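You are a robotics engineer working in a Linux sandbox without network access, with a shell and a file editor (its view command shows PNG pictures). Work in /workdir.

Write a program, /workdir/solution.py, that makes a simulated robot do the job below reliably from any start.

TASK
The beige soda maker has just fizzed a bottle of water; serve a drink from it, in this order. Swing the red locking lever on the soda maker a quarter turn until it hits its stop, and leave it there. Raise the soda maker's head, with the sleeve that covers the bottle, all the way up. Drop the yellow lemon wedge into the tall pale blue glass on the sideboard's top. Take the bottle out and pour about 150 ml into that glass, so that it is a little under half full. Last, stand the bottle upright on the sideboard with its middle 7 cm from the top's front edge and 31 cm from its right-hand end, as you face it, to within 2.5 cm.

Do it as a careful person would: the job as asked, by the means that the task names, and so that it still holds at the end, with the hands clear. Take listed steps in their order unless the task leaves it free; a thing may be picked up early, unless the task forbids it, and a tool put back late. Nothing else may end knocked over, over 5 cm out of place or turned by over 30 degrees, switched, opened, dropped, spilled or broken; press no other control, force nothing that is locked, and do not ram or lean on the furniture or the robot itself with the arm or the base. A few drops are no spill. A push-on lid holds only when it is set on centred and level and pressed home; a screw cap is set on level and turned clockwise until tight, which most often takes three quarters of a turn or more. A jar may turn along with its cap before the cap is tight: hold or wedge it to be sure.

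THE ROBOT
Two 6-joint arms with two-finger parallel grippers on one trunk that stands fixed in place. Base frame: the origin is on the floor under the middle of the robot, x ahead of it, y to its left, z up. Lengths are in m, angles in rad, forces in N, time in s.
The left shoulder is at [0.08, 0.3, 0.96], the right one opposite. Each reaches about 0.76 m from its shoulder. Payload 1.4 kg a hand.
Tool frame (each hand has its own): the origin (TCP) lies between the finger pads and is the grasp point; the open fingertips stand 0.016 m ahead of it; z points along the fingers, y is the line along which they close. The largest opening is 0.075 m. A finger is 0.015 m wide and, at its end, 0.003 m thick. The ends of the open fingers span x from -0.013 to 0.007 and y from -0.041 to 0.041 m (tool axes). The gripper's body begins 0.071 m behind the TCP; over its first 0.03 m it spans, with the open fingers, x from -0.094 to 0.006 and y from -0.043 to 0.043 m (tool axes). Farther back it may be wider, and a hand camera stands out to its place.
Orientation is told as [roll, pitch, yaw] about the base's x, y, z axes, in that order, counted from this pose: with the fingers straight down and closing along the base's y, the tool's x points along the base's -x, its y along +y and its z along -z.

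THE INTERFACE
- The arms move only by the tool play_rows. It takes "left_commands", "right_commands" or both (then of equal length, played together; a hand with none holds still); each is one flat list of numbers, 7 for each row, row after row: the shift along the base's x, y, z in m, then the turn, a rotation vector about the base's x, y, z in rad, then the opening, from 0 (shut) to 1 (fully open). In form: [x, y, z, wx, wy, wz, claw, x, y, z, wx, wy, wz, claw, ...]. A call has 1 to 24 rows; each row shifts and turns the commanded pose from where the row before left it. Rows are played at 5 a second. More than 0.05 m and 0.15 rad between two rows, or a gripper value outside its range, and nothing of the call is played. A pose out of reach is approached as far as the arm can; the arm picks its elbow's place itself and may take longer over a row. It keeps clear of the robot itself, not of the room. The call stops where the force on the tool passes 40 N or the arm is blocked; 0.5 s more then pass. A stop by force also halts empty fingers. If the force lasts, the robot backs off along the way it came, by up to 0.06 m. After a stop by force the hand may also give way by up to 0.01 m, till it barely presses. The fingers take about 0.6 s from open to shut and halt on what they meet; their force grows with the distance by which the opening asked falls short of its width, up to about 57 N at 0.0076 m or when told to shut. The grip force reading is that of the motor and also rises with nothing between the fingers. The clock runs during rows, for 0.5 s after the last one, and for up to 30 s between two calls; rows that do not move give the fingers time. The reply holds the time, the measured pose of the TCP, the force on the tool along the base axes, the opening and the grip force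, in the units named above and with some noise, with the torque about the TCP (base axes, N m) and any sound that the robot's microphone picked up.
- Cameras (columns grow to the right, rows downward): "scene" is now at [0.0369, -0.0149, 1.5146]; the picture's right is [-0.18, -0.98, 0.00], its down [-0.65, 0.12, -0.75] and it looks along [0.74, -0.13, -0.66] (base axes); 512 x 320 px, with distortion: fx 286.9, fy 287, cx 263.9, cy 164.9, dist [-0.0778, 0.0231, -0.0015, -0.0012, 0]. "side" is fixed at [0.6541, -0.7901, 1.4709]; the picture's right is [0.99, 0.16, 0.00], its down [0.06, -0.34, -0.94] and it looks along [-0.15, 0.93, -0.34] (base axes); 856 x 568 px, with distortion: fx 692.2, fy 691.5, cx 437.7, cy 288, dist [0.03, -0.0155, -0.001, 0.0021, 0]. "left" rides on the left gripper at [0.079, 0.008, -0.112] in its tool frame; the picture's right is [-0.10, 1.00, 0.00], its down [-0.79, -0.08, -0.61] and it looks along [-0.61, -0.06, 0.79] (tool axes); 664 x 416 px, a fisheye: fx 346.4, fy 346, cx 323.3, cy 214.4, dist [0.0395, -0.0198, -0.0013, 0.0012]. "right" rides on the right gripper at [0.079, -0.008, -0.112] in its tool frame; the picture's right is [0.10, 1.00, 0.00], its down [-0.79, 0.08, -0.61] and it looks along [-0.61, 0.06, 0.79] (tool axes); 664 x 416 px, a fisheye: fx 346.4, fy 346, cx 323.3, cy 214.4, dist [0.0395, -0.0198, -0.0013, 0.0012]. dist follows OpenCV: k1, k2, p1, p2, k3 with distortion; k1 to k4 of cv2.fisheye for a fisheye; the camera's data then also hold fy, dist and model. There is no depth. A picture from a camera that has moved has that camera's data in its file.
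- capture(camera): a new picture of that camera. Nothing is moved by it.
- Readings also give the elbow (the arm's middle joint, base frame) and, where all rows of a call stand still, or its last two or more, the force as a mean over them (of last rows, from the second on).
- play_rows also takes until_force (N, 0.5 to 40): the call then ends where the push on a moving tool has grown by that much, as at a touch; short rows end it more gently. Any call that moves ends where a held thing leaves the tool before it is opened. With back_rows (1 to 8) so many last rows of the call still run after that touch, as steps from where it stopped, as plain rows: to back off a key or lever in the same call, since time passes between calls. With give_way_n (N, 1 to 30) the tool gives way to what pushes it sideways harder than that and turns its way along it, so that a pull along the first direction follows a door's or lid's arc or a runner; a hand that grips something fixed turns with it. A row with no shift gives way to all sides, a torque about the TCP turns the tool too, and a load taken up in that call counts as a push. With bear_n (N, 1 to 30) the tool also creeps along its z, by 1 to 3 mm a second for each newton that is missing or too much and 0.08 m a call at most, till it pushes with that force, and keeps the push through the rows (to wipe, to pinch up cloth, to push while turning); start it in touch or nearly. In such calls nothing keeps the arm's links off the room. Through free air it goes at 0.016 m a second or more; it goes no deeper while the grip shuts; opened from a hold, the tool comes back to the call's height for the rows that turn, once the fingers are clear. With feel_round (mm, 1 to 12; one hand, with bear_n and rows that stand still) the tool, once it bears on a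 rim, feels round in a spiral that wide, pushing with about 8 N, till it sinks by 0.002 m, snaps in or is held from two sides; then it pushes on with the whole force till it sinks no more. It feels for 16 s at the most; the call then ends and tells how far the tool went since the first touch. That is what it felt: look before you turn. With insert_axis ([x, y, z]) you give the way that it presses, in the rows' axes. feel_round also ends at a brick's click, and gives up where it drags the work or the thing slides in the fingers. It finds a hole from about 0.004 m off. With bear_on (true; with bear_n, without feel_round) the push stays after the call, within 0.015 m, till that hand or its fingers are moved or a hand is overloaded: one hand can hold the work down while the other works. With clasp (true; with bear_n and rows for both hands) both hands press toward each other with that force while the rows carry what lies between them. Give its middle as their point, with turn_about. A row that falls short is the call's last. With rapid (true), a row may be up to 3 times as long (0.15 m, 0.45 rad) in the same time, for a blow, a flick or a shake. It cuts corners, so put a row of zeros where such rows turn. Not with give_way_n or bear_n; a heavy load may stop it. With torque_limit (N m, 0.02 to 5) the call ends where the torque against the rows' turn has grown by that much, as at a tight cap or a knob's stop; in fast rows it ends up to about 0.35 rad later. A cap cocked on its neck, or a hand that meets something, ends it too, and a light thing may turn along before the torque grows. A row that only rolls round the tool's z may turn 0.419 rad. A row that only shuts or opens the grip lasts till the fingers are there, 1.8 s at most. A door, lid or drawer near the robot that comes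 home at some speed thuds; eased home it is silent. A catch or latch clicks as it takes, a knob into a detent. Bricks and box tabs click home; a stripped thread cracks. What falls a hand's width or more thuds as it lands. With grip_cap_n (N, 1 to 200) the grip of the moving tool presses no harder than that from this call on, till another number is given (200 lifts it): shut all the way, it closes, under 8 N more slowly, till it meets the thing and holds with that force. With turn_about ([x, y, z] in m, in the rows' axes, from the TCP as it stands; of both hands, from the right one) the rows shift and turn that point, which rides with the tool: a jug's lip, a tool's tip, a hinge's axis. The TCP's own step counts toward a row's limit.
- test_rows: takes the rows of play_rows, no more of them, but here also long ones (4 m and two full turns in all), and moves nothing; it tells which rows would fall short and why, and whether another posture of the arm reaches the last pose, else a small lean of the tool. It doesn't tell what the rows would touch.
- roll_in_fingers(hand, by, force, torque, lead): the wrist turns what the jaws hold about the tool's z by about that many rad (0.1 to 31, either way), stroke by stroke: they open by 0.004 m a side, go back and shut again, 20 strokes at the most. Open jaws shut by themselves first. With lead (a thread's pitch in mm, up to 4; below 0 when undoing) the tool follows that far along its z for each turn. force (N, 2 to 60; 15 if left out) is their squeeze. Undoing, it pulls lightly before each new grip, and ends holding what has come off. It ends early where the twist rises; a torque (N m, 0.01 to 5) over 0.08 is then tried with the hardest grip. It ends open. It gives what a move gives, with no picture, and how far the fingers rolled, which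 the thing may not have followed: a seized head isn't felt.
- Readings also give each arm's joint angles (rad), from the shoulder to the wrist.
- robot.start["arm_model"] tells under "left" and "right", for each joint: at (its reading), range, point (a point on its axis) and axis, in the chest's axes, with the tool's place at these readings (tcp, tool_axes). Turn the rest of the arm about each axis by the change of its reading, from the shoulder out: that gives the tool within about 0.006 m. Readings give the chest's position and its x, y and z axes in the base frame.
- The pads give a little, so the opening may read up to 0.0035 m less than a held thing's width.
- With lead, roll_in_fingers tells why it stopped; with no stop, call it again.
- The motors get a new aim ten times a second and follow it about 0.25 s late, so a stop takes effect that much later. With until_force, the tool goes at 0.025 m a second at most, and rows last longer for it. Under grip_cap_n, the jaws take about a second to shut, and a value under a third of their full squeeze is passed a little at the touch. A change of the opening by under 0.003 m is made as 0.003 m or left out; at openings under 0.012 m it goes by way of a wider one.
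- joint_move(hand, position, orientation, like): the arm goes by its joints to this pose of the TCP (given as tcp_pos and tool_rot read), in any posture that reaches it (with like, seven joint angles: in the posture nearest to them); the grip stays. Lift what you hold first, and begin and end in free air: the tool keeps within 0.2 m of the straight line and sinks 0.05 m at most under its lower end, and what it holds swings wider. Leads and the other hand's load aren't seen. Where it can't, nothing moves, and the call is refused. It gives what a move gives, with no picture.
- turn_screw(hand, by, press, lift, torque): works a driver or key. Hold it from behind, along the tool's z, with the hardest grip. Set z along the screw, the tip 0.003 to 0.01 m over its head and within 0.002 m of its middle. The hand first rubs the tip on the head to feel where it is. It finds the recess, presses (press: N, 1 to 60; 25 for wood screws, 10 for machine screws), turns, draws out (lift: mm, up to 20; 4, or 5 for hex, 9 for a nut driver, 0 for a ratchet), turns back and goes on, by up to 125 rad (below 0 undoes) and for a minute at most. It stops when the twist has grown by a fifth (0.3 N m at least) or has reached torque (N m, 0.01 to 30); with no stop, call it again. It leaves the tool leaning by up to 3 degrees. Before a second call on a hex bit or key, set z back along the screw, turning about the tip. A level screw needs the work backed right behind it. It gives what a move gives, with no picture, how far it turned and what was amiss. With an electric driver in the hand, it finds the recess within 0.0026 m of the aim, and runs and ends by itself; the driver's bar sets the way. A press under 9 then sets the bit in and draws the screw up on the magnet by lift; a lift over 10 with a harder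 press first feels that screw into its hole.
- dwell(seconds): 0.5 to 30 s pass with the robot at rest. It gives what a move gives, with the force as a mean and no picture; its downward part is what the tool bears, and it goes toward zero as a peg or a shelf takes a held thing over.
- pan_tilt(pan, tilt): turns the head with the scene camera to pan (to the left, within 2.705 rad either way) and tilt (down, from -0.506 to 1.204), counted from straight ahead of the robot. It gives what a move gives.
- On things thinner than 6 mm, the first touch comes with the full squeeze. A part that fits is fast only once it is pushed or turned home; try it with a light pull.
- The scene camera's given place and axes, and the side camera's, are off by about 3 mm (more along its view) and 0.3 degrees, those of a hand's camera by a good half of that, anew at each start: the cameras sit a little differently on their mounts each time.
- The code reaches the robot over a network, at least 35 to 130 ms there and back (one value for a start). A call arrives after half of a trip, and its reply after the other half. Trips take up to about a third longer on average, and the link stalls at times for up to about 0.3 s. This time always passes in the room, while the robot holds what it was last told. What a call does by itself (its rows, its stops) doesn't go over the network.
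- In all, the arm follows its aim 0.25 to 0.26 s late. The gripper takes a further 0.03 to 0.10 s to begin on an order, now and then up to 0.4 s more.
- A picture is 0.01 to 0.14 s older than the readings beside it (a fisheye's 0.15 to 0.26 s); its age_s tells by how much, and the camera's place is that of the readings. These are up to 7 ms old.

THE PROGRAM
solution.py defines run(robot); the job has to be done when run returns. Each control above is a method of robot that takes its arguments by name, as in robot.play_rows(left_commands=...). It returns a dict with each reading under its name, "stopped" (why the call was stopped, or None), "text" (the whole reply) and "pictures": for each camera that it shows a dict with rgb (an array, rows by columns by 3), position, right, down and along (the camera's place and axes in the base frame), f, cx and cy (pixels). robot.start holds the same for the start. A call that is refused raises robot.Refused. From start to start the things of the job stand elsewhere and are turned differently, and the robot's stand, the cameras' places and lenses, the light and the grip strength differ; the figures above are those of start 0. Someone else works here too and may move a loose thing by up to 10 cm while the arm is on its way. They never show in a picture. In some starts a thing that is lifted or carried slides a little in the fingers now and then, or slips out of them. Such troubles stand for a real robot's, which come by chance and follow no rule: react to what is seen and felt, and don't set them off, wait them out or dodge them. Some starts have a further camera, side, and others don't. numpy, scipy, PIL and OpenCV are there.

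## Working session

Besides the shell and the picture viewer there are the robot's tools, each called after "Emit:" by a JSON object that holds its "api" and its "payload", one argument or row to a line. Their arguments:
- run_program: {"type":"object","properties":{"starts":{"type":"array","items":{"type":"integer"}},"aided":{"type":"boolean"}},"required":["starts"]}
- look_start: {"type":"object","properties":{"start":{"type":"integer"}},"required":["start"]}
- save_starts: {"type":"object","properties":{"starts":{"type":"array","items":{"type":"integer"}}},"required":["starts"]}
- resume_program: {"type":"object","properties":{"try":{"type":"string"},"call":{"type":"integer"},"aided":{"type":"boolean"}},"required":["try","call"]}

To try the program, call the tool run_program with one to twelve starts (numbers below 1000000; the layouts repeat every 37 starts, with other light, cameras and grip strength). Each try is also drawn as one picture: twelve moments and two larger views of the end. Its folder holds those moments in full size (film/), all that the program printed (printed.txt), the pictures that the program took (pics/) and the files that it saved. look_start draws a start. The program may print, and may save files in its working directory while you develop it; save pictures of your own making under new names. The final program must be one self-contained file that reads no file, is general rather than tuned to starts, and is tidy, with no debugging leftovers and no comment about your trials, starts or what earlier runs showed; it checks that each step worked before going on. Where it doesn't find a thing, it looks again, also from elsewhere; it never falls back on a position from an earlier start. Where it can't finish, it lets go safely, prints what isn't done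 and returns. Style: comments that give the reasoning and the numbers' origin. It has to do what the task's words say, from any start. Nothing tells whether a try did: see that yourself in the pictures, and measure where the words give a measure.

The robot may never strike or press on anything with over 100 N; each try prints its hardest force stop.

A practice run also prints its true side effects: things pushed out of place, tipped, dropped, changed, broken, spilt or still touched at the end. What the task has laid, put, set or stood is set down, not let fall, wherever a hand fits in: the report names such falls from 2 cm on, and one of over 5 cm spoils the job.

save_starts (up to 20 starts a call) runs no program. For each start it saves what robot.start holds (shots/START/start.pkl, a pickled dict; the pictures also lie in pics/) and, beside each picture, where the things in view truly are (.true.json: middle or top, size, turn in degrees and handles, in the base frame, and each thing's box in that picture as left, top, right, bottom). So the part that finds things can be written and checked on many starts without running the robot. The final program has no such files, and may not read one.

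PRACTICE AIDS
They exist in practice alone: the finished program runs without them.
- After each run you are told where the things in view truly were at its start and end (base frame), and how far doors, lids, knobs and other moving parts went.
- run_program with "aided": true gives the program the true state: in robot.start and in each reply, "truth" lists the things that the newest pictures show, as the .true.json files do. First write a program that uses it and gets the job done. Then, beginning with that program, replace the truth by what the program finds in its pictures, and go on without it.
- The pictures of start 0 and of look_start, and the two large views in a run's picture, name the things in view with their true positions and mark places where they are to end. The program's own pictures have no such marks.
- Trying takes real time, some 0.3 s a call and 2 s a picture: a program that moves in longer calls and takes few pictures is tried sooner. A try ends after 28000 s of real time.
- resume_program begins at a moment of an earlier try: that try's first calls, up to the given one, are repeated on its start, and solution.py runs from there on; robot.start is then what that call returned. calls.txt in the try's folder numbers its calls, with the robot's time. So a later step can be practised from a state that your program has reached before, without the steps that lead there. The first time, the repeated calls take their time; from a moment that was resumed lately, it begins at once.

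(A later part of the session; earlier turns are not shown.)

```bash
cd /workdir; cat src/25_things.py src/30_arm.py
```

```text
# ---------------------------------------------------------------- the things
# Their sizes were measured in calibrated pictures. Where they stand is always seen anew.

TOP = 0.86  # height of the sideboard's top
# The maker's frame: origin under the nozzle, a toward its back, b to its left, z from the floor.
PIVOT = np.array([0.050, -0.058, 1.185])  # the lever's shaft, at half height of its red flag
HEAD_TRAVEL = 0.135
TAB_UNDERSIDE = 1.1227
BASE_TOP = 0.874
MAKER_BODY = {
    "base": rounded_box((-0.0705, 0.160), (-0.065, 0.065), (TOP, BASE_TOP), 0.04, 0.003),
    "column": rounded_box((0.0594, 0.1557), (-0.0502, 0.0502), (BASE_TOP, 1.30), 0.0285, 0.0065),
    "rail": rounded_box((0.0577, 0.0604), (-0.0113, 0.0113), (1.09, 1.2895))}
MAKER_HEAD = {
    "head": rounded_box((-0.0493, 0.0562), (-0.04, 0.04), (1.1124, 1.1553), 0.025, 0.0095),
    "tab": rounded_box((-0.0746, -0.0483), (-0.025, 0.025), (TAB_UNDERSIDE, 1.1326), 0.002, 0.002),
    "collar": lathe((0.0233, 1.1042), (0.0233, 1.1134))}
FLAG = rounded_box((-0.0038, 0.0038), (-0.0305, 0.018), (-0.012, 0.012), 0.002, 0.002)
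LATCH_TOP, HEAD_UNDERSIDE = 1.168, 1.1124
# The bottle, from its foot up: body, cone and neck.
BOTTLE_R, NECK_R, SHOULDER_H, NECK_H, BOTTLE_H = 0.04, 0.0165, 0.1575, 0.213, 0.23
BOTTLE = {"clear bottle": lathe((BOTTLE_R, 0), (BOTTLE_R, SHOULDER_H), (NECK_R, NECK_H))}
GLASS_R, RIM, GLASS_FLOOR = 0.036, TOP + 0.13, TOP + 0.008
GLASS = {"clear glass": lathe((0.0317, TOP), (GLASS_R, RIM)),
         "clear glass, outer rim": lathe((GLASS_R, RIM - 3e-4), (GLASS_R, RIM)),
         "clear glass, inner rim": lathe((0.0337, RIM - 3e-4), (0.0337, RIM))}
LEMON = rounded_box((-0.021, 0.021), (-0.006, 0.006), (TOP, TOP + 0.014), 0.0055)
LEMON_Z = TOP + 0.007
SLAB, TOP_DEPTH = 0.02, 0.5  # the thickness of the sideboard's top, and from its front edge to the wall


def moved(solids, place):
    return {name: place + solid for name, solid in solids.items()}


def glass_inside(z):
    """The glass's inner radius at that height."""
    return np.interp(z, [GLASS_FLOOR, RIM], [0.0287, 0.0335])


def glass_holds(z):
    """The ml in the glass with the water at that height: a cone's frustum, less 5 ml for the wedge."""
    r0, r = glass_inside(GLASS_FLOOR), glass_inside(z)
    return 1e6 * np.pi / 3 * (z - GLASS_FLOOR) * (r0 * r0 + r0 * r + r * r) - 5


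def tilt_that_leaves(ml):
    """The bottle's tilt at which so much lies under its lip, summed over slices of its inside."""
    z, x = np.arange(0.004, BOTTLE_H, 0.001)[:, None], np.arange(-BOTTLE_R, BOTTLE_R, 0.0005)
    lip = NECK_R - 0.0025
    r = np.interp(z, [SHOULDER_H, NECK_H], [BOTTLE_R - 0.001, lip])
    cells = np.sqrt(np.maximum(r * r - x * x, 0))  # twice this in m, by 1 by 0.5 mm, is this in ml
    tilts = deg(np.arange(100, 39, -1.0))
    return np.interp(ml, [cells[(z - BOTTLE_H) * np.cos(t) < (x - lip) * np.sin(t)].sum() for t in tilts], tilts)


class Frame:
    """Where a thing stands and which way it faces."""

    def __init__(self, x, y, yaw=0.0):
        self.origin, self.yaw = np.array([x, y, 0.0]), yaw

    def place(self, local):
        return self.origin + np.asarray(local) @ about(2, self.yaw).T

    def local(self, point):
        return (np.asarray(point) - self.origin) @ about(2, self.yaw)


class Maker(Frame):
    def __init__(self, x, y, yaw, lever=0.0, lift=0.0):
        super().__init__(x, y, yaw)
        self.lever, self.lift = lever, lift

    def solids(self, bottle=True):
        parts = {**MAKER_BODY, **moved(MAKER_HEAD, self.lift * UP), "flag": PIVOT + FLAG @ about(2, self.lever).T,
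                 **(moved(BOTTLE, BASE_TOP * UP) if bottle else {})}
        return {name: self.place(solid) for name, solid in parts.items()}

    def changed(self, **numbers):
        x, y, _ = self.origin
        return Maker(**{"x": x, "y": y, "yaw": self.yaw, "lever": self.lever, "lift": self.lift, **numbers})

    def body_blocks(self):
        return [block(self.place([0.045, 0, 0]), self.yaw, 0.115, 0.065, TOP, BASE_TOP, 0.04),
                block(self.place([0.107, 0, 0]), self.yaw, 0.05, 0.05, TOP, 1.30, 0.028),
                block(self.place([0.075, -0.055, 0]), self.yaw, 0.032, 0.014, 1.14, 1.153)]  # the lever's bracket

    def head_blocks(self):
        """Head, collar, fizz button, nozzle and, last, the tab."""
        z = self.lift
        return [block(self.place([0.003, 0, 0]), self.yaw, 0.053, 0.04, 1.119 + z, 1.148 + z, 0.025),
                block(self.place([0.003, 0, 0]), self.yaw, 0.048, 0.035, HEAD_UNDERSIDE + z, 1.156 + z, 0.02),
                post(self.origin, 0.0233, 1.104 + z, 1.12 + z),
                post(self.place([0.005, 0, 0]), 0.022, 1.15 + z, 1.164 + z),
                post(self.origin, 0.003, 0.976 + z, 1.11 + z),
                block(self.place([-0.06, 0, 0]), self.yaw, 0.015, 0.025, TAB_UNDERSIDE + z, 1.133 + z)]

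    def lever_blocks(self):
        """The red flag and the steel latch under it."""
        yaw = self.yaw + self.lever
        pivot, left = self.place(PIVOT), heading(yaw + np.pi / 2)
        return [block(pivot - 0.006 * left, yaw, 0.004, 0.0245, 1.173, 1.197),
                block(pivot + 0.017 * left, yaw, 0.005, 0.023, 1.156, LATCH_TOP)]


def bottle_blocks(foot):
    z = foot[2]
    return [post(foot, BOTTLE_R, z, z + 0.172), post(foot, 0.034, z, z + 0.192), post(foot, 0.026, z, z + NECK_H),
            post(foot, NECK_R, z, z + BOTTLE_H)]


# ---------------------------------------------------------------- one arm

# The joints act like springs with dry friction. Both were measured against the robot's readings.
STIFFNESS = np.array([80.0, 80.0, 80.0, 16.0, 10.0, 10.0])       # N m per rad
FRICTION = np.array([6.0, 12.5, 7.0, 6.5, 4.5, 4.5]) / 1000      # rad by which a joint stops short
PLAY = 0.003                                                     # of the first, this much doesn't show in its reading
STILL = [0.0] * 6


def span_table(extra):
    """Spans as read, and as they truly are less the extra by which the bent arm is longer than it reads.

    The extra stems from the elbow's angle, which does ever less as the arm gets straight. The table ends
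    where the true span grows no more. The curve was fitted to pictures taken while stretching."""
    bend = np.linspace(3.1, 0.15, 200)
    slope = REACH / 2 * np.sin(bend / 2)
    true = REACH * np.cos((bend - extra * slope / (slope ** 2 + 0.0124 ** 2)) / 2)
    end = np.argmax(np.diff(true, append=0) < 0) + 1
    return REACH * np.cos(bend[:end] / 2), true[:end] - extra


class Arm:
    """Moves one hand. Poses are true ones: the motors' readings, put right by what the camera found."""

    def __init__(self, robot, readings, side):
        self.robot, self.readings, self.side = robot, readings, side
        self.error = np.zeros(6)                         # from the stance as read to the true one
        self.spans = span_table(0.0)
        self.opening = min(1.0, self.gap() / FULL_GAP)
        self.holds = None                                # the name of what the hand carries
        self.load = np.zeros((0, 4))                     # balls that fill it
        self.push = np.zeros(3)                          # the force that the hand is meant to exert
        self.push_at = np.zeros(3)                       # where it acts, in the tool frame
        self.heard = ""
        self.start_afresh()

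    def start_afresh(self):
        """After a stop, the robot goes on from where the hand is."""
        self.slack = np.zeros(6)                         # the way each joint last went, -1 to 1
        self.told = self.raw()                           # the pose that the robot last was told
        self.goal = self.told                            # the pose that it is meant to read
        self.lead = (np.zeros(3), np.eye(3))             # what trim() found it has to be told on top
        if self.holds != "bottle":
            self.push = np.zeros(3)

    def value(self, name):
        return self.readings[f"{self.side}_{name}"]

    def gap(self):
        return float(self.value("finger_gap"))

    def raw(self):
        R = Rotation.from_euler("xyz", self.value("tool_rot")).as_matrix() @ FINGERS_DOWN
        return np.array(self.value("tcp_pos"), float), R

    def read(self):
        (p, R), play = self.raw(), about(2, SIDE[self.side] * PLAY * self.slack[0])
        return mount(self.side) + play @ (p - mount(self.side)), play @ R

    def unerring(self, pose):
        """The true stance at a pose as read, but for the error."""
        stances = stance_of(self.side, [pose])
        return stretched(stances, np.interp(span_of(stances), *self.spans))

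    def true(self, pose):
        return poses_of(self.side, self.unerring(pose) + self.error)[0]

    def pose(self):
        return self.true(self.read())

    def meant(self):
        return self.true(self.goal)

    def as_read(self, poses):
        stances = stance_of(self.side, poses) - self.error
        return poses_of(self.side, stretched(stances, np.interp(span_of(stances), *self.spans[::-1])))

    def spare(self, poses):
        """The reach that is left at each pose."""
        span = span_of(stance_of(self.side, poses) - self.error)
        return np.minimum(self.spans[1][-1] - span, joints_for(self.side, self.as_read(poses))[1])

    def balls(self, gap):
        return np.vstack([hand_balls(self.side, round(gap, 3)), self.load])

    def hide_in(self, view):
        """Mask this arm in a picture from another camera; 0.015 m more covers the readings' error."""
        p, R = self.pose()
        links, balls = links_at(self.side, joints_for(self.side, [(p, R)])[0])[2][0], self.balls(self.gap())
        for centre, radius in zip(np.vstack([links, p + balls[:, :3] @ R.T]), np.r_[LINK_RADII, balls[:, 3]]):
            depth = (centre - view.eye) @ view.axes[2]
            if depth > 0.1:
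                u, v = view.pixel(centre)
                cv2.circle(view.hidden, (int(u), int(v)), int((radius + 0.015) * view.f / depth), 1, -1)

    def rows_for(self, q):
        """Rows that bring the joints to q, against their friction and with the push."""
        P, R, _ = links_at(self.side, q + np.vstack([np.zeros(6), 1e-4 * np.eye(6)]))
        spot = P + R @ self.push_at
        torque = (spot[1:] - spot[0]) @ self.push / 1e-4
        q = q + FRICTION * self.slack + torque / STIFFNESS
        (p,), (R,), _ = links_at(self.side, q)
        rows = []
        for p, R in between(self.told, (p + self.lead[0], self.lead[1] @ R), 0.048, 0.145):
            rows.append([*(p - self.told[0]), *turn_of(R @ self.told[1].T)])
            self.told = (p, R)
        return rows

    def rows_through(self, poses, speed, push=None):
        """Rows through the poses at that speed (m/s), while the push changes to the one given."""
        step, angle = speed / 5, min(0.13, speed * 1.2)
        fine = along([self.goal] + self.as_read(poses), min(step / 5, 0.002), angle / 5)
        # Near full stretch the true hand strays from its readings unless the elbow goes slowly.
        bend = np.maximum(joints_for(self.side, fine)[0][:, 2] - FOREARM_KINK, 0.25)
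        cost = np.cumsum([0] + [max(np.linalg.norm(b[0] - a[0]) / step, np.linalg.norm(turn_of(b[1] @ a[1].T)) / angle,
                                    elbow / 0.11) for a, b, elbow in zip(fine, fine[1:], np.abs(np.diff(np.log(bend))))])
        push = self.push if push is None else np.asarray(push, float)
        count = max(1, int(np.ceil(max(cost[-1], np.linalg.norm(push - self.push) / 4))))  # 4 N fill a row
        picks = [np.abs(cost - c).argmin() for c in np.linspace(0, cost[-1], count + 1)[:-1]] + [-1]
        Q, rows = joints_for(self.side, [fine[k] for k in picks])[0], []
        for before, q, self.push in zip(Q, Q[1:], np.linspace(self.push, push, count + 1)[1:]):
            self.slack = np.clip(self.slack + (q - before) / 0.0015, -1, 1)
            rows += self.rows_for(q)
        self.goal = fine[-1]
        return rows

    def play(self, rows, **options):
        """Play rows of (shift, turn), and collect what was heard."""
        for first in range(0, len(rows), 24):
            flat = [float(v) for row in rows[first:first + 24] for v in (*row, self.opening)]
            reply = self.robot.play_rows(**{f"{self.side}_commands": flat}, **options)
            self.readings.update(reply)
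            self.heard += "".join(line for line in reply["text"].splitlines() if line.startswith("heard"))
            short = max(map(float, re.findall(r"short by ([\d.]+) m", reply["text"])), default=0)
            if reply["stopped"] or short > 0.006:
                self.start_afresh()
                raise Trouble(f"the {self.side} hand was stopped: {reply['stopped'] or 'out of reach'}")

    def follow(self, poses, speed=0.1, rest=0, push=None):
        self.play(self.rows_through(poses, speed, push) + [STILL] * rest)

    def hop(self):
        """Go to the pose last worked out by a joint move, which a sagging load can't stop as it stops rows."""
        p, R = self.told
        angles = Rotation.from_matrix(R @ FINGERS_DOWN).as_euler("xyz")
        try:
            self.readings.update(self.robot.joint_move(hand=self.side, position=p.tolist(), orientation=angles.tolist(),
                                                       like=list(self.value("joint angles"))))
        except self.robot.Refused as refusal:
            raise Trouble(f"the {self.side} arm can't go there: {refusal}") from None
        if self.readings["stopped"]:
            raise Trouble(f"the {self.side} hand was stopped with its load: {self.readings['stopped']}")

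    def carry(self, poses, push=None):
        """Go through the poses with a load, in hops so short that it neither sloshes nor swings wide."""
        for pose in along([self.meant()] + poses, 0.08, 0.45)[1:]:
            self.rows_through([pose], 0.1, push)
            self.hop()

    def miss(self):
        """Shift and turn from where the hand reads to where it is meant to."""
        p, R = self.read()
        return self.goal[0] - p, turn_of(self.goal[1] @ R.T)

    def trim(self, within=0.0015, times=3):
        """In free air, make up what the hand still misses its goal by."""
        for _ in range(times):
            d, w = self.miss()
            if np.linalg.norm(d) < within and np.linalg.norm(w) < 12 * within:
                return
            q, now = joints_for(self.side, [self.goal, self.read()])[0]
            self.slack = np.where(np.abs(q - now) > 0.002, np.sign(q - now), self.slack)
            share = min(0.85, 0.02 / np.linalg.norm(d))
            self.lead = (self.lead[0] + share * d, turn(share * w) @ self.lead[1])
            rows = self.rows_for(q)
            self.hop() if self.holds == "bottle" else self.play(rows)

    def set_gap(self, gap, **options):
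        self.opening = float(np.clip(gap / FULL_GAP, 0, 1))
        self.play([STILL] * 3, **options)

    def has_lost_it(self):
        """Fingers that shut on nothing read under 0.003 m, and the thinnest thing held is 0.012 m wide."""
        return self.holds is not None and self.gap() < 0.007

    def let_go(self, gap):
        self.holds, self.load = None, self.load[:0]
        self.set_gap(gap, grip_cap_n=200)

    def look(self):
        """A picture from this hand, with its own fingers masked. The hand has to be at rest."""
        reply = self.robot.capture(camera=self.side)
        self.readings.update(reply)
        view, (p, R) = View(reply["pictures"][self.side]), self.raw()
        body = rounded_box((-0.094, 0.008), (-0.043, 0.043), (-0.16, -0.066))
        for solid in (finger_points(self.gap(), 1), finger_points(self.gap(), -1), body):
            view.hidden |= view.cover(p + solid @ R.T, 6)
        true_p, true_R = self.pose()
        view.correct(true_p + true_R @ R.T @ (view.eye - p) - view.eye, true_R @ R.T)
        return view

    def learn(self, view, x):
        """Take over that the camera of this view was off by the shift x[:3] and the turn x[3:6]."""
        (p, R), twist = self.pose(), turn(x[3:6])
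        found, read = stance_of(self.side, [(view.eye + x[:3] + twist @ (p - view.eye), twist @ R), self.read()])[:, None]
        if span_of(read)[0] < REACH - 0.025:
            self.spans = span_table((span_of(found) - span_of(read))[0])
        self.error = (found - self.unerring(self.read()))[0]
        view.correct(x[:3], twist)


# ---------------------------------------------------------------- choosing how to move

class Plan:
    """One way of doing a move: a hand, its opening, its poses, and a cost for being awkward."""

    def __init__(self, arm, gap, poses, cost=0.0, **details):
        self.arm, self.gap, self.poses, self.cost = arm, gap, poses, cost
        self.__dict__.update(details)

    def gaps(self, blocks, poses=None):
        return clearance(self.arm.side, poses or self.poses, self.arm.balls(self.gap), blocks)


def best_plan(plans, room, wanted=0.005, least_spare=0.007):
    """The cheapest plan that is in reach and touches nothing, or None.

    room(plan) is its least clearance. A plan costs the more the less of that, and of spare reach, it has."""
    for arm in {plan.arm for plan in plans}:
        own = [plan for plan in plans if plan.arm is arm]
        spare = arm.spare([pose for plan in own for pose in plan.poses])
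        for plan, plan.spare in zip(own, np.minimum.reduceat(spare, np.cumsum([0] + [len(p.poses) for p in own[:-1]]))):
            plan.cost += np.exp(-max(plan.spare, 0) / 0.012)
    best = None
    for plan in sorted((plan for plan in plans if plan.spare > least_spare), key=lambda plan: plan.cost):
        if best and plan.cost >= best.cost - 0.01:
            break
        plan.room = room(plan)
        plan.cost += np.exp(-max(plan.room, 0) / wanted)
        if plan.room > 0 and (not best or plan.cost < best.cost):
            best = plan
    return best


def find_way(arm, start, goal, gap, blocks, costs=lambda poses: 0.0):
    """Poses from start to goal, or None. Where the direct way isn't clear, the arm draws in or rises for it."""
    a, b = stance_of(arm.side, [start, goal])
    plans = []
    for inward, up, share in itertools.product((0, 0.03, 0.06, 0.1, 0.15, 0.22), (0, 0.04, 0.09, 0.16), (0.5, 0.25, 0)):
        if inward or up or share == 0.5:
            vias = [a + (b - a) * t + [0, -inward, up, 0, 0, 0] for t in (share, 1 - share)]
            stances = np.concatenate([[a]] + [np.linspace(c, d, 9)[1:] for c, d in zip([a] + vias, vias + [b])])
            poses = poses_of(arm.side, stances)
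            steps = np.linalg.norm(np.diff([p for p, _ in poses], axis=0), axis=1)
            plans.append(Plan(arm, gap, poses, 0.8 * steps.sum() + costs(poses), gone=np.r_[0, np.cumsum(steps)]))

    def room(plan):
        # The ends are given, however tight they are, so that clearance counts for less near them.
        gaps, from_end = plan.gaps(blocks), np.minimum(plan.gone, plan.gone[-1] - plan.gone)
        lack = np.maximum(0.03 - np.where(plan.gone < plan.gone[-1] / 2, gaps[0], gaps[-1]), 0)
        return (gaps + lack * np.maximum(1 - from_end / 0.08, 0)).min() - 0.008

    best = best_plan(plans, room, 0.015, min(0.004, arm.spare([start])[0] - 0.002))
    return best and best.poses[1:]


def thinned(start, poses, step=0.075, angle=0.42):
    """Few of these poses, the last among them, yet so many that they lie within a hop of each other."""
    kept = [start]
    for pose, after in zip(poses, poses[1:]):
        if len(between(kept[-1], after, step, angle)) > 1:
            kept.append(pose)
    return kept[1:] + poses[-1:]
```

```bash
cd /workdir; cat src/40_finding.py src/50_workplace.py
```

```text
# ---------------------------------------------------------------- finding things

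HEAD_CAMERA_ERROR = np.repeat([0.003, deg(0.3)], 3)  # as the robot's description gives it
# Outlines that fit score 0.6 to 0.85; laid over something else they score under 0.55.
GOOD_FIT = 0.56


def edge_match(view, solids, parts=None):
    """How well the outline of the solids, or of some of them, lies on the picture's edges as it stands (0 to 1)."""
    line = Outline(view, solids, 3.0)
    u, v = np.round(line.pixels).astype(int).T
    match = view.edges()[line.kinds, v, u][np.isin(line.names, list(parts or solids))]
    return float(match.sum() / (len(match) + 8))


def is_red(view):
    """The flag's pixels. Wood has as much green as lies midway between its red and blue; the flag has far less."""
    return (view.tones[..., 2] < -0.4) & (view.tones[..., 1] > 1.2)


def is_yellow(view):
    """The lemon's pixels: they have far more green than wood has, and less blue."""
    return (view.tones[..., 2] > 0.38) & (view.tones[..., 1] > 1.5)


def find_maker(view):
    """The maker and the camera's error, or None. The red flag tells about where it is, the outline the rest."""
    guesses = []
    for blob in view.blobs(is_red(view), 10)[:5]:
        flag = view.on_level(blob.mean(0), PIVOT[2])
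        if np.hypot(*flag[:2]) < 1.2 and view.ray(blob.mean(0))[2] < 0:
            for yaw in np.arctan2(flag[1], flag[0]) + deg(np.arange(-80, 81, 8)):
                x = np.r_[(flag - about(2, yaw) @ (PIVOT + FLAG.mean(0)))[:2], yaw]
                guesses.append((edge_match(view, Maker(*x).solids()), np.r_[x, np.zeros(6)]))
    fits = [settle(view, lambda x: as_seen(Maker(*x[:3]).solids(), view.eye, x[3:]), guess, guess,
                   np.r_[0.02, 0.02, 0.15, HEAD_CAMERA_ERROR])
            for _, guess in sorted(guesses, key=lambda guess: -guess[0])[:3]]
    best = max(fits, key=lambda fit: fit.score, default=Fit(None))
    return (Maker(*best.x[:3]), best.x[3:]) if best.score > GOOD_FIT else None


def find_top(view, maker):
    """The top's front right corner, facing as the top does, or None. It lies where the wood's colour ends."""
    def tones_at(frame, a, b, z):
        pixels = view.pixel(frame.place(np.stack(np.broadcast_arrays(a[:, None], b, z), -1)))
        return view.sample(pixels)[..., 1], view.shows(pixels)

    def first_end(tones, seen):
        """Along the first axis: the index at which the wood ends in most columns, and the share of these."""
        wood, both = np.abs(tones - colour) < 0.55, seen[:-4] & seen[4:]
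        ends = (wood[:-4] & ~wood[4:] & both).sum(1) / (both.sum(1) + 15)
        near = np.nonzero((ends > 0.6 * ends.max()) & (np.abs(np.arange(len(ends)) - ends.argmax()) < 4))[0]
        return np.average(near, weights=ends[near]) + 2 if len(near) else 0, ends.max()

    tones, seen = tones_at(maker, np.arange(-0.17, -0.08, 0.01), np.arange(-0.15, 0.35, 0.01), TOP)
    if not seen.any():
        return None
    colour, step, fronts = np.median(tones[seen]), 0.003, []
    # The slab's front face is of the same wood, so that the colour ends at its lower edge.
    for turned in deg(np.arange(-30, 30.1, 1.0)):
        frame = Frame(*maker.origin[:2], maker.yaw + turned)
        k, share = first_end(*tones_at(frame, np.arange(-0.1, -0.5, -step), np.arange(-0.2, 0.6, 0.008), TOP - SLAB))
        fronts.append((share, turned, -0.1 - k * step))
    share, turned, front = np.transpose(fronts)
    weights = np.maximum(share - 0.8 * share.max(), 1e-9)
    frame = Frame(*maker.origin[:2], maker.yaw + np.average(turned, weights=weights))
    front = np.average(front, weights=weights)
    tones, seen = tones_at(frame, front + np.arange(0.03, 0.47, 0.004), np.arange(-0.08, -0.8, -step), TOP)
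    k, end_share = first_end(tones.T, seen.T)
    if min(share.max(), end_share) < 0.3:
        return None
    return Frame(*frame.place([front, -0.08 - k * step, 0])[:2], frame.yaw)


def find_glass(view, spots):
    """The glass's foot, sought at these spots, or None. It is bluer than whatever is seen on either side of it."""
    across = np.cross(UP, unit((spots - view.eye) * [1, 1, 0]))
    offsets = GLASS_R * np.array([-1.35, -0.55, 0, 0.55, 1.35])
    heights = TOP + np.arange(0.015, 0.13, 0.015)
    pixels = view.pixel(spots[:, None, None] + heights[:, None, None] * UP + offsets[:, None] * across[:, None, None])
    warmth = view.sample(pixels.reshape(len(spots), -1, 2))[..., 1].reshape(pixels.shape[:-1])
    step = np.clip(warmth[..., [0, 4]].min(-1) - warmth[..., 1:4].max(-1), -0.2, 0.3)
    bluer = (step * view.shows(pixels).all(-1)).mean(1)
    fits = [Fit(None)]
    while bluer.max() > 0.05 and len(fits) < 4:
        guess = spots[bluer.argmax(), :2]
        bluer[np.linalg.norm(spots[:, :2] - guess, axis=1) < 0.04] = 0
        fits.append(settle(view, lambda x: moved(GLASS, np.r_[x, 0]), guess, guess, np.full(2, 0.02), spacing=2.0))
    best = max(fits, key=lambda fit: fit.score)
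    return np.r_[best.x, 0] if best.score > GOOD_FIT else None


def floor_colours(view, glass):
    """How warm the colour is at spots on the glass's floor. A wedge makes some of them warmer by 0.15 to 0.5."""
    steps = np.arange(-0.022, 0.023, 0.002)
    spots = [[x, y, GLASS_FLOOR + 0.002] for x in steps for y in steps if np.hypot(x, y) < 0.022]
    return view.sample(view.pixel(glass + spots)[None])[0, :, 1]


def find_lemon(view, may_lie_at):
    """The wedge as it lies on the top, or None: a yellow patch of its size, turned as the patch is drawn out."""
    def patch_of(frame):
        solid = frame.place(LEMON)
        m = cv2.moments(view.pixel(solid[view.rim(solid)]).astype(np.float32))
        return m["m00"], np.array([[m["m10"], m["m01"]], [m["mu20"] - m["mu02"], 2 * m["mu11"]]]) / m["m00"]

    for blob in view.blobs(is_yellow(view), 12):
        middle, spread = blob.mean(0), np.cov(blob.T)
        spot = view.on_level(middle, LEMON_Z)
        if view.ray(middle)[2] > -0.05 or not may_lie_at(spot):
            continue
        drawn_out = [spread[0, 0] - spread[1, 1], 2 * spread[0, 1]]
        frame = min((Frame(*spot[:2], yaw) for yaw in deg(np.arange(0, 180, 4))),
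                    key=lambda frame: np.linalg.norm(patch_of(frame)[1][1] - drawn_out))
        area, (centre, _) = patch_of(frame)
        if 0.45 < len(blob) / area < 2.2:
            return Frame(*(2 * spot - view.on_level(centre, LEMON_Z))[:2], frame.yaw)
    return None


# The maker's moving parts: their solids, and the values that they may take.
MOVING = {"lever": (["flag"], deg(np.arange(0, 91, 3))), "lift": (list(MAKER_HEAD), np.arange(0, 0.136, 0.003))}


def fit_moving(view, maker, name, shift, twist):
    """Fit the camera's error and, as a seventh number, the maker's lever or lift. It may not be as expected."""
    parts, values = MOVING[name]
    spread, fits = np.r_[np.repeat([shift, twist], 3) / 2, 3 * values[1]], []

    def shape(x):
        return as_seen(maker.changed(**{name: x[6]}).solids(), view.eye, x)

    for left_out in ([], parts):
        error = camera_error(view, {k: v for k, v in maker.solids().items() if k not in left_out}, shift, twist).x
        match = np.array([edge_match(view, shape(np.r_[error, value]), parts) for value in values])
        peaks = sorted(np.nonzero(match == maximum_filter(match, 3))[0], key=lambda k: -match[k])[:3]
        fits += [settle(view, shape, guess, guess, spread) for guess in (np.r_[error, values[k]] for k in peaks)]
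        best = max(fits, key=lambda fit: fit.score + fit.part(parts[0]))
        if best.score > GOOD_FIT and abs(best.x[6] - getattr(maker, name)) < 2 * values[1]:
            break
    return best


def find_again(view, solids, foot, within):
    """The foot of a round thing that stood about there, or None."""
    reach = int(within * view.f / np.linalg.norm(foot + 0.1 * UP - view.eye)) + 4
    steps = within / 2 * np.array(list(itertools.product((0, -1, 1), repeat=2)))
    fit = seek(view, lambda x: moved(solids, np.r_[x, foot[2]]), foot[:2] + steps, np.full(2, within), reach)
    return np.r_[fit.x, foot[2]] if fit.score > GOOD_FIT else None


def unrolled(view, axis, radii, heights):
    """The brightness on a round wall, by height and by angle from its point nearest the camera; those angles."""
    angles = deg(np.arange(-180, 180, 3))
    around = np.array([heading(azimuth(view.eye - axis) + angle) for angle in angles])
    pixels = view.pixel(axis * [1, 1, 0] + np.multiply.outer(radii + 0 * heights, around) + heights[:, None, None] * UP)
    return np.where(view.shows(pixels), view.sample(pixels)[..., 0], np.nan), np.abs(angles)


def bottle_holds(view, foot):
    """The ml in the standing bottle, or None. It looks some 9% brighter below the water's line than above it."""
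    heights = foot[2] + np.arange(0.03, SHOULDER_H, 0.001)
    wall, angles = unrolled(view, foot, BOTTLE_R - 0.001, heights)
    step = np.nan_to_num(np.clip(wall[:-8] - wall[8:], -0.1, 0.1))[:, angles < deg(55)].mean(1)
    peak = (step > 0.7 * step.max()) & (np.abs(np.arange(len(step)) - step.argmax()) < 10)
    if step.max() < 0.06:
        return None
    return 1e6 * np.pi * (BOTTLE_R - 0.001) ** 2 * (heights[4:-4][peak].mean() - foot[2] - 0.002)


def water_in(view, glass):
    """The ml in the glass, or None. The water's edge is a dark line on both walls, with brighter water under it.

    The wedge hides it below 0.035 m. Edges seen through the empty glass score under 0.02, water over 0.026."""
    heights = np.arange(TOP + 0.025, RIM - 0.02, 0.0005)
    wall, angles = unrolled(view, glass, glass_inside(heights), heights)
    wall = gaussian_filter(wall, (1.6, 1.5), mode=("nearest", "wrap"))
    under, at, over = wall[:-14], wall[7:-7], wall[14:]
    step = np.nan_to_num(np.clip(under - at, -0.04, 0.04))
    line = np.nan_to_num(np.clip(np.minimum(under, over) - at, -0.03, 0.03))
    far = line[:, angles > deg(115)].mean(1)  # seen through the water, the far line lies 1 to 3 mm lower
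    score = (step + line)[:, angles < deg(55)].mean(1) + np.max([np.roll(far, k) for k in (2, 4, 6)], 0)
    score[heights[7:-7] < TOP + 0.035] = 0
    return glass_holds(heights[7:-7][score.argmax()]) if score.max() > 0.023 else None


# ---------------------------------------------------------------- the workplace

# How far a hand's camera may be off (m, rad): in a new posture, and a short move after a fix.
FAR_OFF, NEARLY_RIGHT = (0.012, 0.05), (0.005, 0.02)


def backed(pose, by):
    return pose[0] - by * pose[1][:, 2], pose[1]


class Workplace:
    """What is known of the things, and the two arms that work on them."""

    def __init__(self, robot):
        self.robot, self.readings = robot, dict(robot.start)
        self.arms = [Arm(robot, self.readings, side) for side in SIDE]
        self.parked = set()
        self.head_error = np.zeros(6)
        self.maker = self.top = self.glass = None
        self.glass_floor = None      # its colours when the glass was last seen from the head
        self.bottle = None           # its foot, while it stands
        self.fill = None             # the ml in the bottle
        self.poured = 0.0            # the ml in the glass
        self.lemon_served = False
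        self.lift_force = 13.5       # N: the maker's head slides from about 13 N on
        self.plan = self.pick = None  # the plan under way, and the one by which the wedge was picked up
        self.failed = []             # the plans that went wrong in this step

    def holder(self, name):
        return next((arm for arm in self.arms if arm.holds == name), None)

    def other(self, arm):
        return next(other for other in self.arms if other is not arm)

    def bottle_is_inside(self):
        return self.bottle is not None and self.bottle[2] > TOP + 0.005

    # ------------------------------------------------------------ looking from the head

    def picture(self, camera="scene"):
        view = View(self.robot.capture(camera=camera)["pictures"][camera])
        if camera == "scene":
            view.correct(self.head_error[:3], turn(self.head_error[3:]))
        for arm in self.arms:
            arm.hide_in(view)
        return view

    def look_for(self, name, finder):
        """What the finder makes of a picture; if need be with the arms away, the head turned, or from the side."""
        found = finder(self.picture())
        if found is None:
            self.park(*self.arms)
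            found = finder(self.picture())
        pan, tilt = self.readings["head pan, tilt"]
        turns = 0
        for left, down in ((0.35, 0), (-0.35, 0), (0, 0.25), (0.8, 0), (-0.8, 0)):
            if found is None:
                self.robot.pan_tilt(pan=pan + left, tilt=min(tilt + down, 1.2))
                found, turns = finder(self.picture()), turns + 1
        if turns and self.maker:
            self.robot.pan_tilt(pan=pan, tilt=tilt)
        if found is None and "side" in self.robot.start["pictures"]:
            found = finder(self.picture("side"))
        if found is None:
            raise Trouble(f"{name} isn't to be seen")
        return found

    def survey(self):
        self.maker, self.head_error = self.look_for("the soda maker", find_maker)
        self.bottle = self.maker.place(BASE_TOP * UP)
        self.top = self.look_for("the sideboard's corner", lambda view: find_top(view, self.maker))
        self.fill = self.look_for("the water in the bottle", lambda view: bottle_holds(view, self.bottle))
        self.locate_glass()

    def is_free(self, spots):
        """Which spots lie on the top, in front of or beside the maker, where a loose thing may be."""
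        (a, b, _), (depth, along_top, _) = self.maker.local(spots).T, self.top.local(spots).T
        return (depth > 0) & (depth < TOP_DEPTH) & (along_top > 0) & (b < 0.5) & ((np.abs(b) > 0.07) | (a < -0.07))

    def locate_glass(self):
        steps = np.arange(0.03, 1.0, 0.008)
        spots = self.top.place([[a, b, 0] for a in steps[steps < TOP_DEPTH] for b in steps])
        a, b, _ = self.maker.local(spots).T
        spots = spots[self.is_free(spots) & ((b < 0) | (a < -0.09))]  # the water filter on the left is blue, too

        def finder(view):
            foot = find_glass(view, spots)
            return None if foot is None else (foot, floor_colours(view, foot))

        last, self.glass = self.glass, None
        try:
            last, self.glass_floor = self.look_for("the glass", finder)
        finally:
            self.glass = last

    def locate_maker(self):
        """Pushes shuffle the maker by some millimetres, and the bottle in it."""
        inside = self.bottle_is_inside()

        def finder(view):
            steps = np.array(list(itertools.product((0, -0.015, 0.015), (0,), (0, -0.1, 0.1))))
            fit = seek(view, lambda x: self.maker.changed(x=x[0], y=x[1], yaw=x[2]).solids(inside),
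                       np.r_[self.maker.origin[:2], self.maker.yaw] + steps, np.array([0.02, 0.02, 0.15]), 40)
            return fit.x if fit.score > GOOD_FIT and len(fit.hits) > 100 else None

        x, y, yaw = self.look_for("the soda maker", finder)
        self.maker = self.maker.changed(x=x, y=y, yaw=yaw)
        if inside:
            self.bottle = self.maker.place(BASE_TOP * UP)

    def locate_bottle(self):
        """It is sought where it was let go, and then as far off as someone may have moved it."""
        def finder(view):
            found = (find_again(view, BOTTLE, self.bottle, within) for within in (0.04, 0.11))
            return next((foot for foot in found if foot is not None), None)

        self.bottle = self.look_for("the bottle", finder)

    def look_round(self):
        """With the empty hands out of the way, see anew where everything stands."""
        self.park(*(arm for arm in self.arms if not arm.holds))
        self.locate_maker()
        self.locate_glass()
        if self.bottle is not None and not self.bottle_is_inside():
            self.locate_bottle()

    # ------------------------------------------------------------ moving

    def blocks(self, *without):
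        """What the arms keep clear of. Until the glass is found, it may stand anywhere ahead."""
        maker, top, parts = self.maker, self.top, {}
        if maker:
            base, *body = maker.body_blocks()
            parts.update(base=[base], body=body, head=maker.head_blocks(), lever=maker.lever_blocks())
            # Other appliances stand to the maker's left, as far forward as it does.
            parts["others"] = [block(maker.place([0.22, 1.165, 0]), maker.yaw, 0.25, 1.0, 0, 1.3)]
        if top:
            parts["top"] = [block(top.place([0.5, 1.0, 0]), top.yaw, 0.5, 1.0, 0, TOP)]
            parts["wall"] = [block(top.place([TOP_DEPTH + 0.5, 0, 0]), top.yaw, 0.5, 3.0, 0, 3.0)]
            far_left = top.local(maker.origin)[1] + 1.4
            parts["others"].append(block(top.place([0.6, far_left, 0]), top.yaw, 0.5, 1.0, 0, 1.3))
        if self.bottle is not None:
            parts["bottle"] = bottle_blocks(self.bottle)
        parts["glass"] = [block([2.3, 0], 0, 2.0, 3.0, 0, RIM - 0.03) if self.glass is None
                          else post(self.glass, GLASS_R + 0.004, TOP, RIM)]
        return [row for name, rows in parts.items() if name not in without for row in rows]

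    def choose(self, plans, room, **options):
        """The best plan, or None. One that is much like a plan that went wrong costs more."""
        for old, plan in itertools.product(self.failed, plans):
            if plan.arm is old.arm:
                plan.cost += 0.3 * np.exp(-np.linalg.norm(plan.poses[0][1] - old.poses[0][1]) / 0.3)
        return best_plan(plans, room, **options)

    def travel(self, arm, pose, gap=None):
        """Take one hand to a pose in free air. The other waits aside, so that the two never meet."""
        self.park(self.other(arm))
        self.go(arm, pose, gap)

    def go(self, arm, pose, gap=None):
        self.parked.discard(arm)
        way = find_way(arm, arm.meant(), pose, max(arm.gap(), gap or 0), self.blocks())
        if way is None:
            raise Trouble(f"the {arm.side} hand has no clear way")
        if gap is not None:
            arm.opening = gap / FULL_GAP
        if arm.holds == "bottle":
            arm.carry(thinned(arm.meant(), way))
        else:
            arm.follow(way, 0.2, rest=1)

    def park(self, *arms):
        """Draw these arms in above the things, and swing them out of the head's view."""
        for arm in arms:
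            if arm not in self.parked:
                p, R = arm.meant()
                if p[2] < RIM - 0.05 and arm.holds != "bottle":
                    arm.follow([(p + 0.06 * UP, R)], 0.2)
                ahead = bearing(arm.side, self.maker.origin) if self.maker else 0.0
                swing = np.clip(ahead + SIDE[arm.side] * deg(70), deg(-80), deg(80))
                height, pitch = (1.27, GRIP_PITCH) if arm.holds == "bottle" else (1.12, -0.3)
                self.go(arm, (mount(arm.side) * [1, 1, 0] + 0.36 * heading(swing) + height * UP, aim(swing, pitch)))
                self.parked.add(arm)

    def back_off(self):
        """After trouble, give up what has slipped out, and take each empty hand out the way it came."""
        for arm in self.arms:
            if arm.has_lost_it():
                if arm.holds == "bottle":
                    self.bottle = arm.pose()[0] * [1, 1, 0] + TOP * UP
                arm.let_go(0.04)
            if arm not in self.parked and arm.holds != "bottle":
                if not arm.holds and arm.opening == 0 and arm.gap() > 0.007:
                    arm.let_go(FULL_GAP)
                pose = arm.pose()
                tight = clearance(arm.side, [pose], arm.balls(arm.gap()), self.blocks())[0] < 0.03
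                arm.follow([backed(pose, 0.08 * tight)], 0.06, push=0 * UP)

    # ------------------------------------------------------------ looking from the hands

    def fix(self, arm, off=NEARLY_RIGHT, solids=None):
        """Correct the arm by a picture of the maker, or of other solids. Returns whether they were made out."""
        view = arm.look()
        fit = camera_error(view, solids or self.maker.solids(self.bottle_is_inside()), *off)
        if fit.score < GOOD_FIT or len(fit.hits) < 60:
            return False
        arm.learn(view, fit.x)
        return True

    def fix_by_glass(self, arm, off=FAR_OFF):
        """Correct the arm by the glass. A correction that is too large for the arm means that the glass was moved."""
        known, before = (arm.error, arm.spans), arm.pose()[0]
        if not self.fix(arm, off, moved(GLASS, self.glass)) or np.linalg.norm(arm.pose()[0] - before) > 3 * off[0]:
            arm.error, arm.spans = known
            raise Trouble("the glass isn't where it was seen")

    def measure(self, arm, name, expected, off=NEARLY_RIGHT):
        """Correct the arm, and read the maker's lever or lift. Returns the reading and its uncertainty."""
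        view, (parts, values) = arm.look(), MOVING[name]
        for off in {off: 0, FAR_OFF: 0}:
            fit = fit_moving(view, self.maker.changed(**{name: expected}), name, *off)
            if fit.score > GOOD_FIT and fit.part(parts[0]) > 0.35:
                arm.learn(view, fit.x)
                return float(np.clip(fit.x[6], 0, values[-1])), fit.error[6]
        raise Trouble(f"the maker's {name} can't be made out")

    def stand_off(self, plan):
        """Take the hand to where it points at the plan's first pose, and an error of 0.04 m does no harm."""
        poses = [backed(plan.poses[0], by) for by in (0.06, 0.08, 0.1, 0.12, 0.15)]
        gaps = np.minimum(plan.gaps(self.blocks(), poses), 0.04)
        self.plan = plan
        self.travel(plan.arm, poses[gaps.argmax()], plan.gap)

    def approach(self, plan):
        """Take the hand to the plan's first pose. The arm is corrected far off, and again 0.03 m short of it."""
        arm = plan.arm
        self.stand_off(plan)
        if not self.fix(arm, FAR_OFF):
            raise Trouble(f"the {arm.side} hand can't make out the maker")
        if arm.spare(plan.poses).min() < min(plan.spare / 2, 0.004):
            raise Trouble(f"the {arm.side} arm is shorter than it reads")
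        arm.follow([backed(plan.poses[0], 0.03)], 0.07)
        arm.trim(0.003)
        self.fix(arm)
        arm.follow([plan.poses[0]], 0.04)
        arm.trim(0.0012)
```

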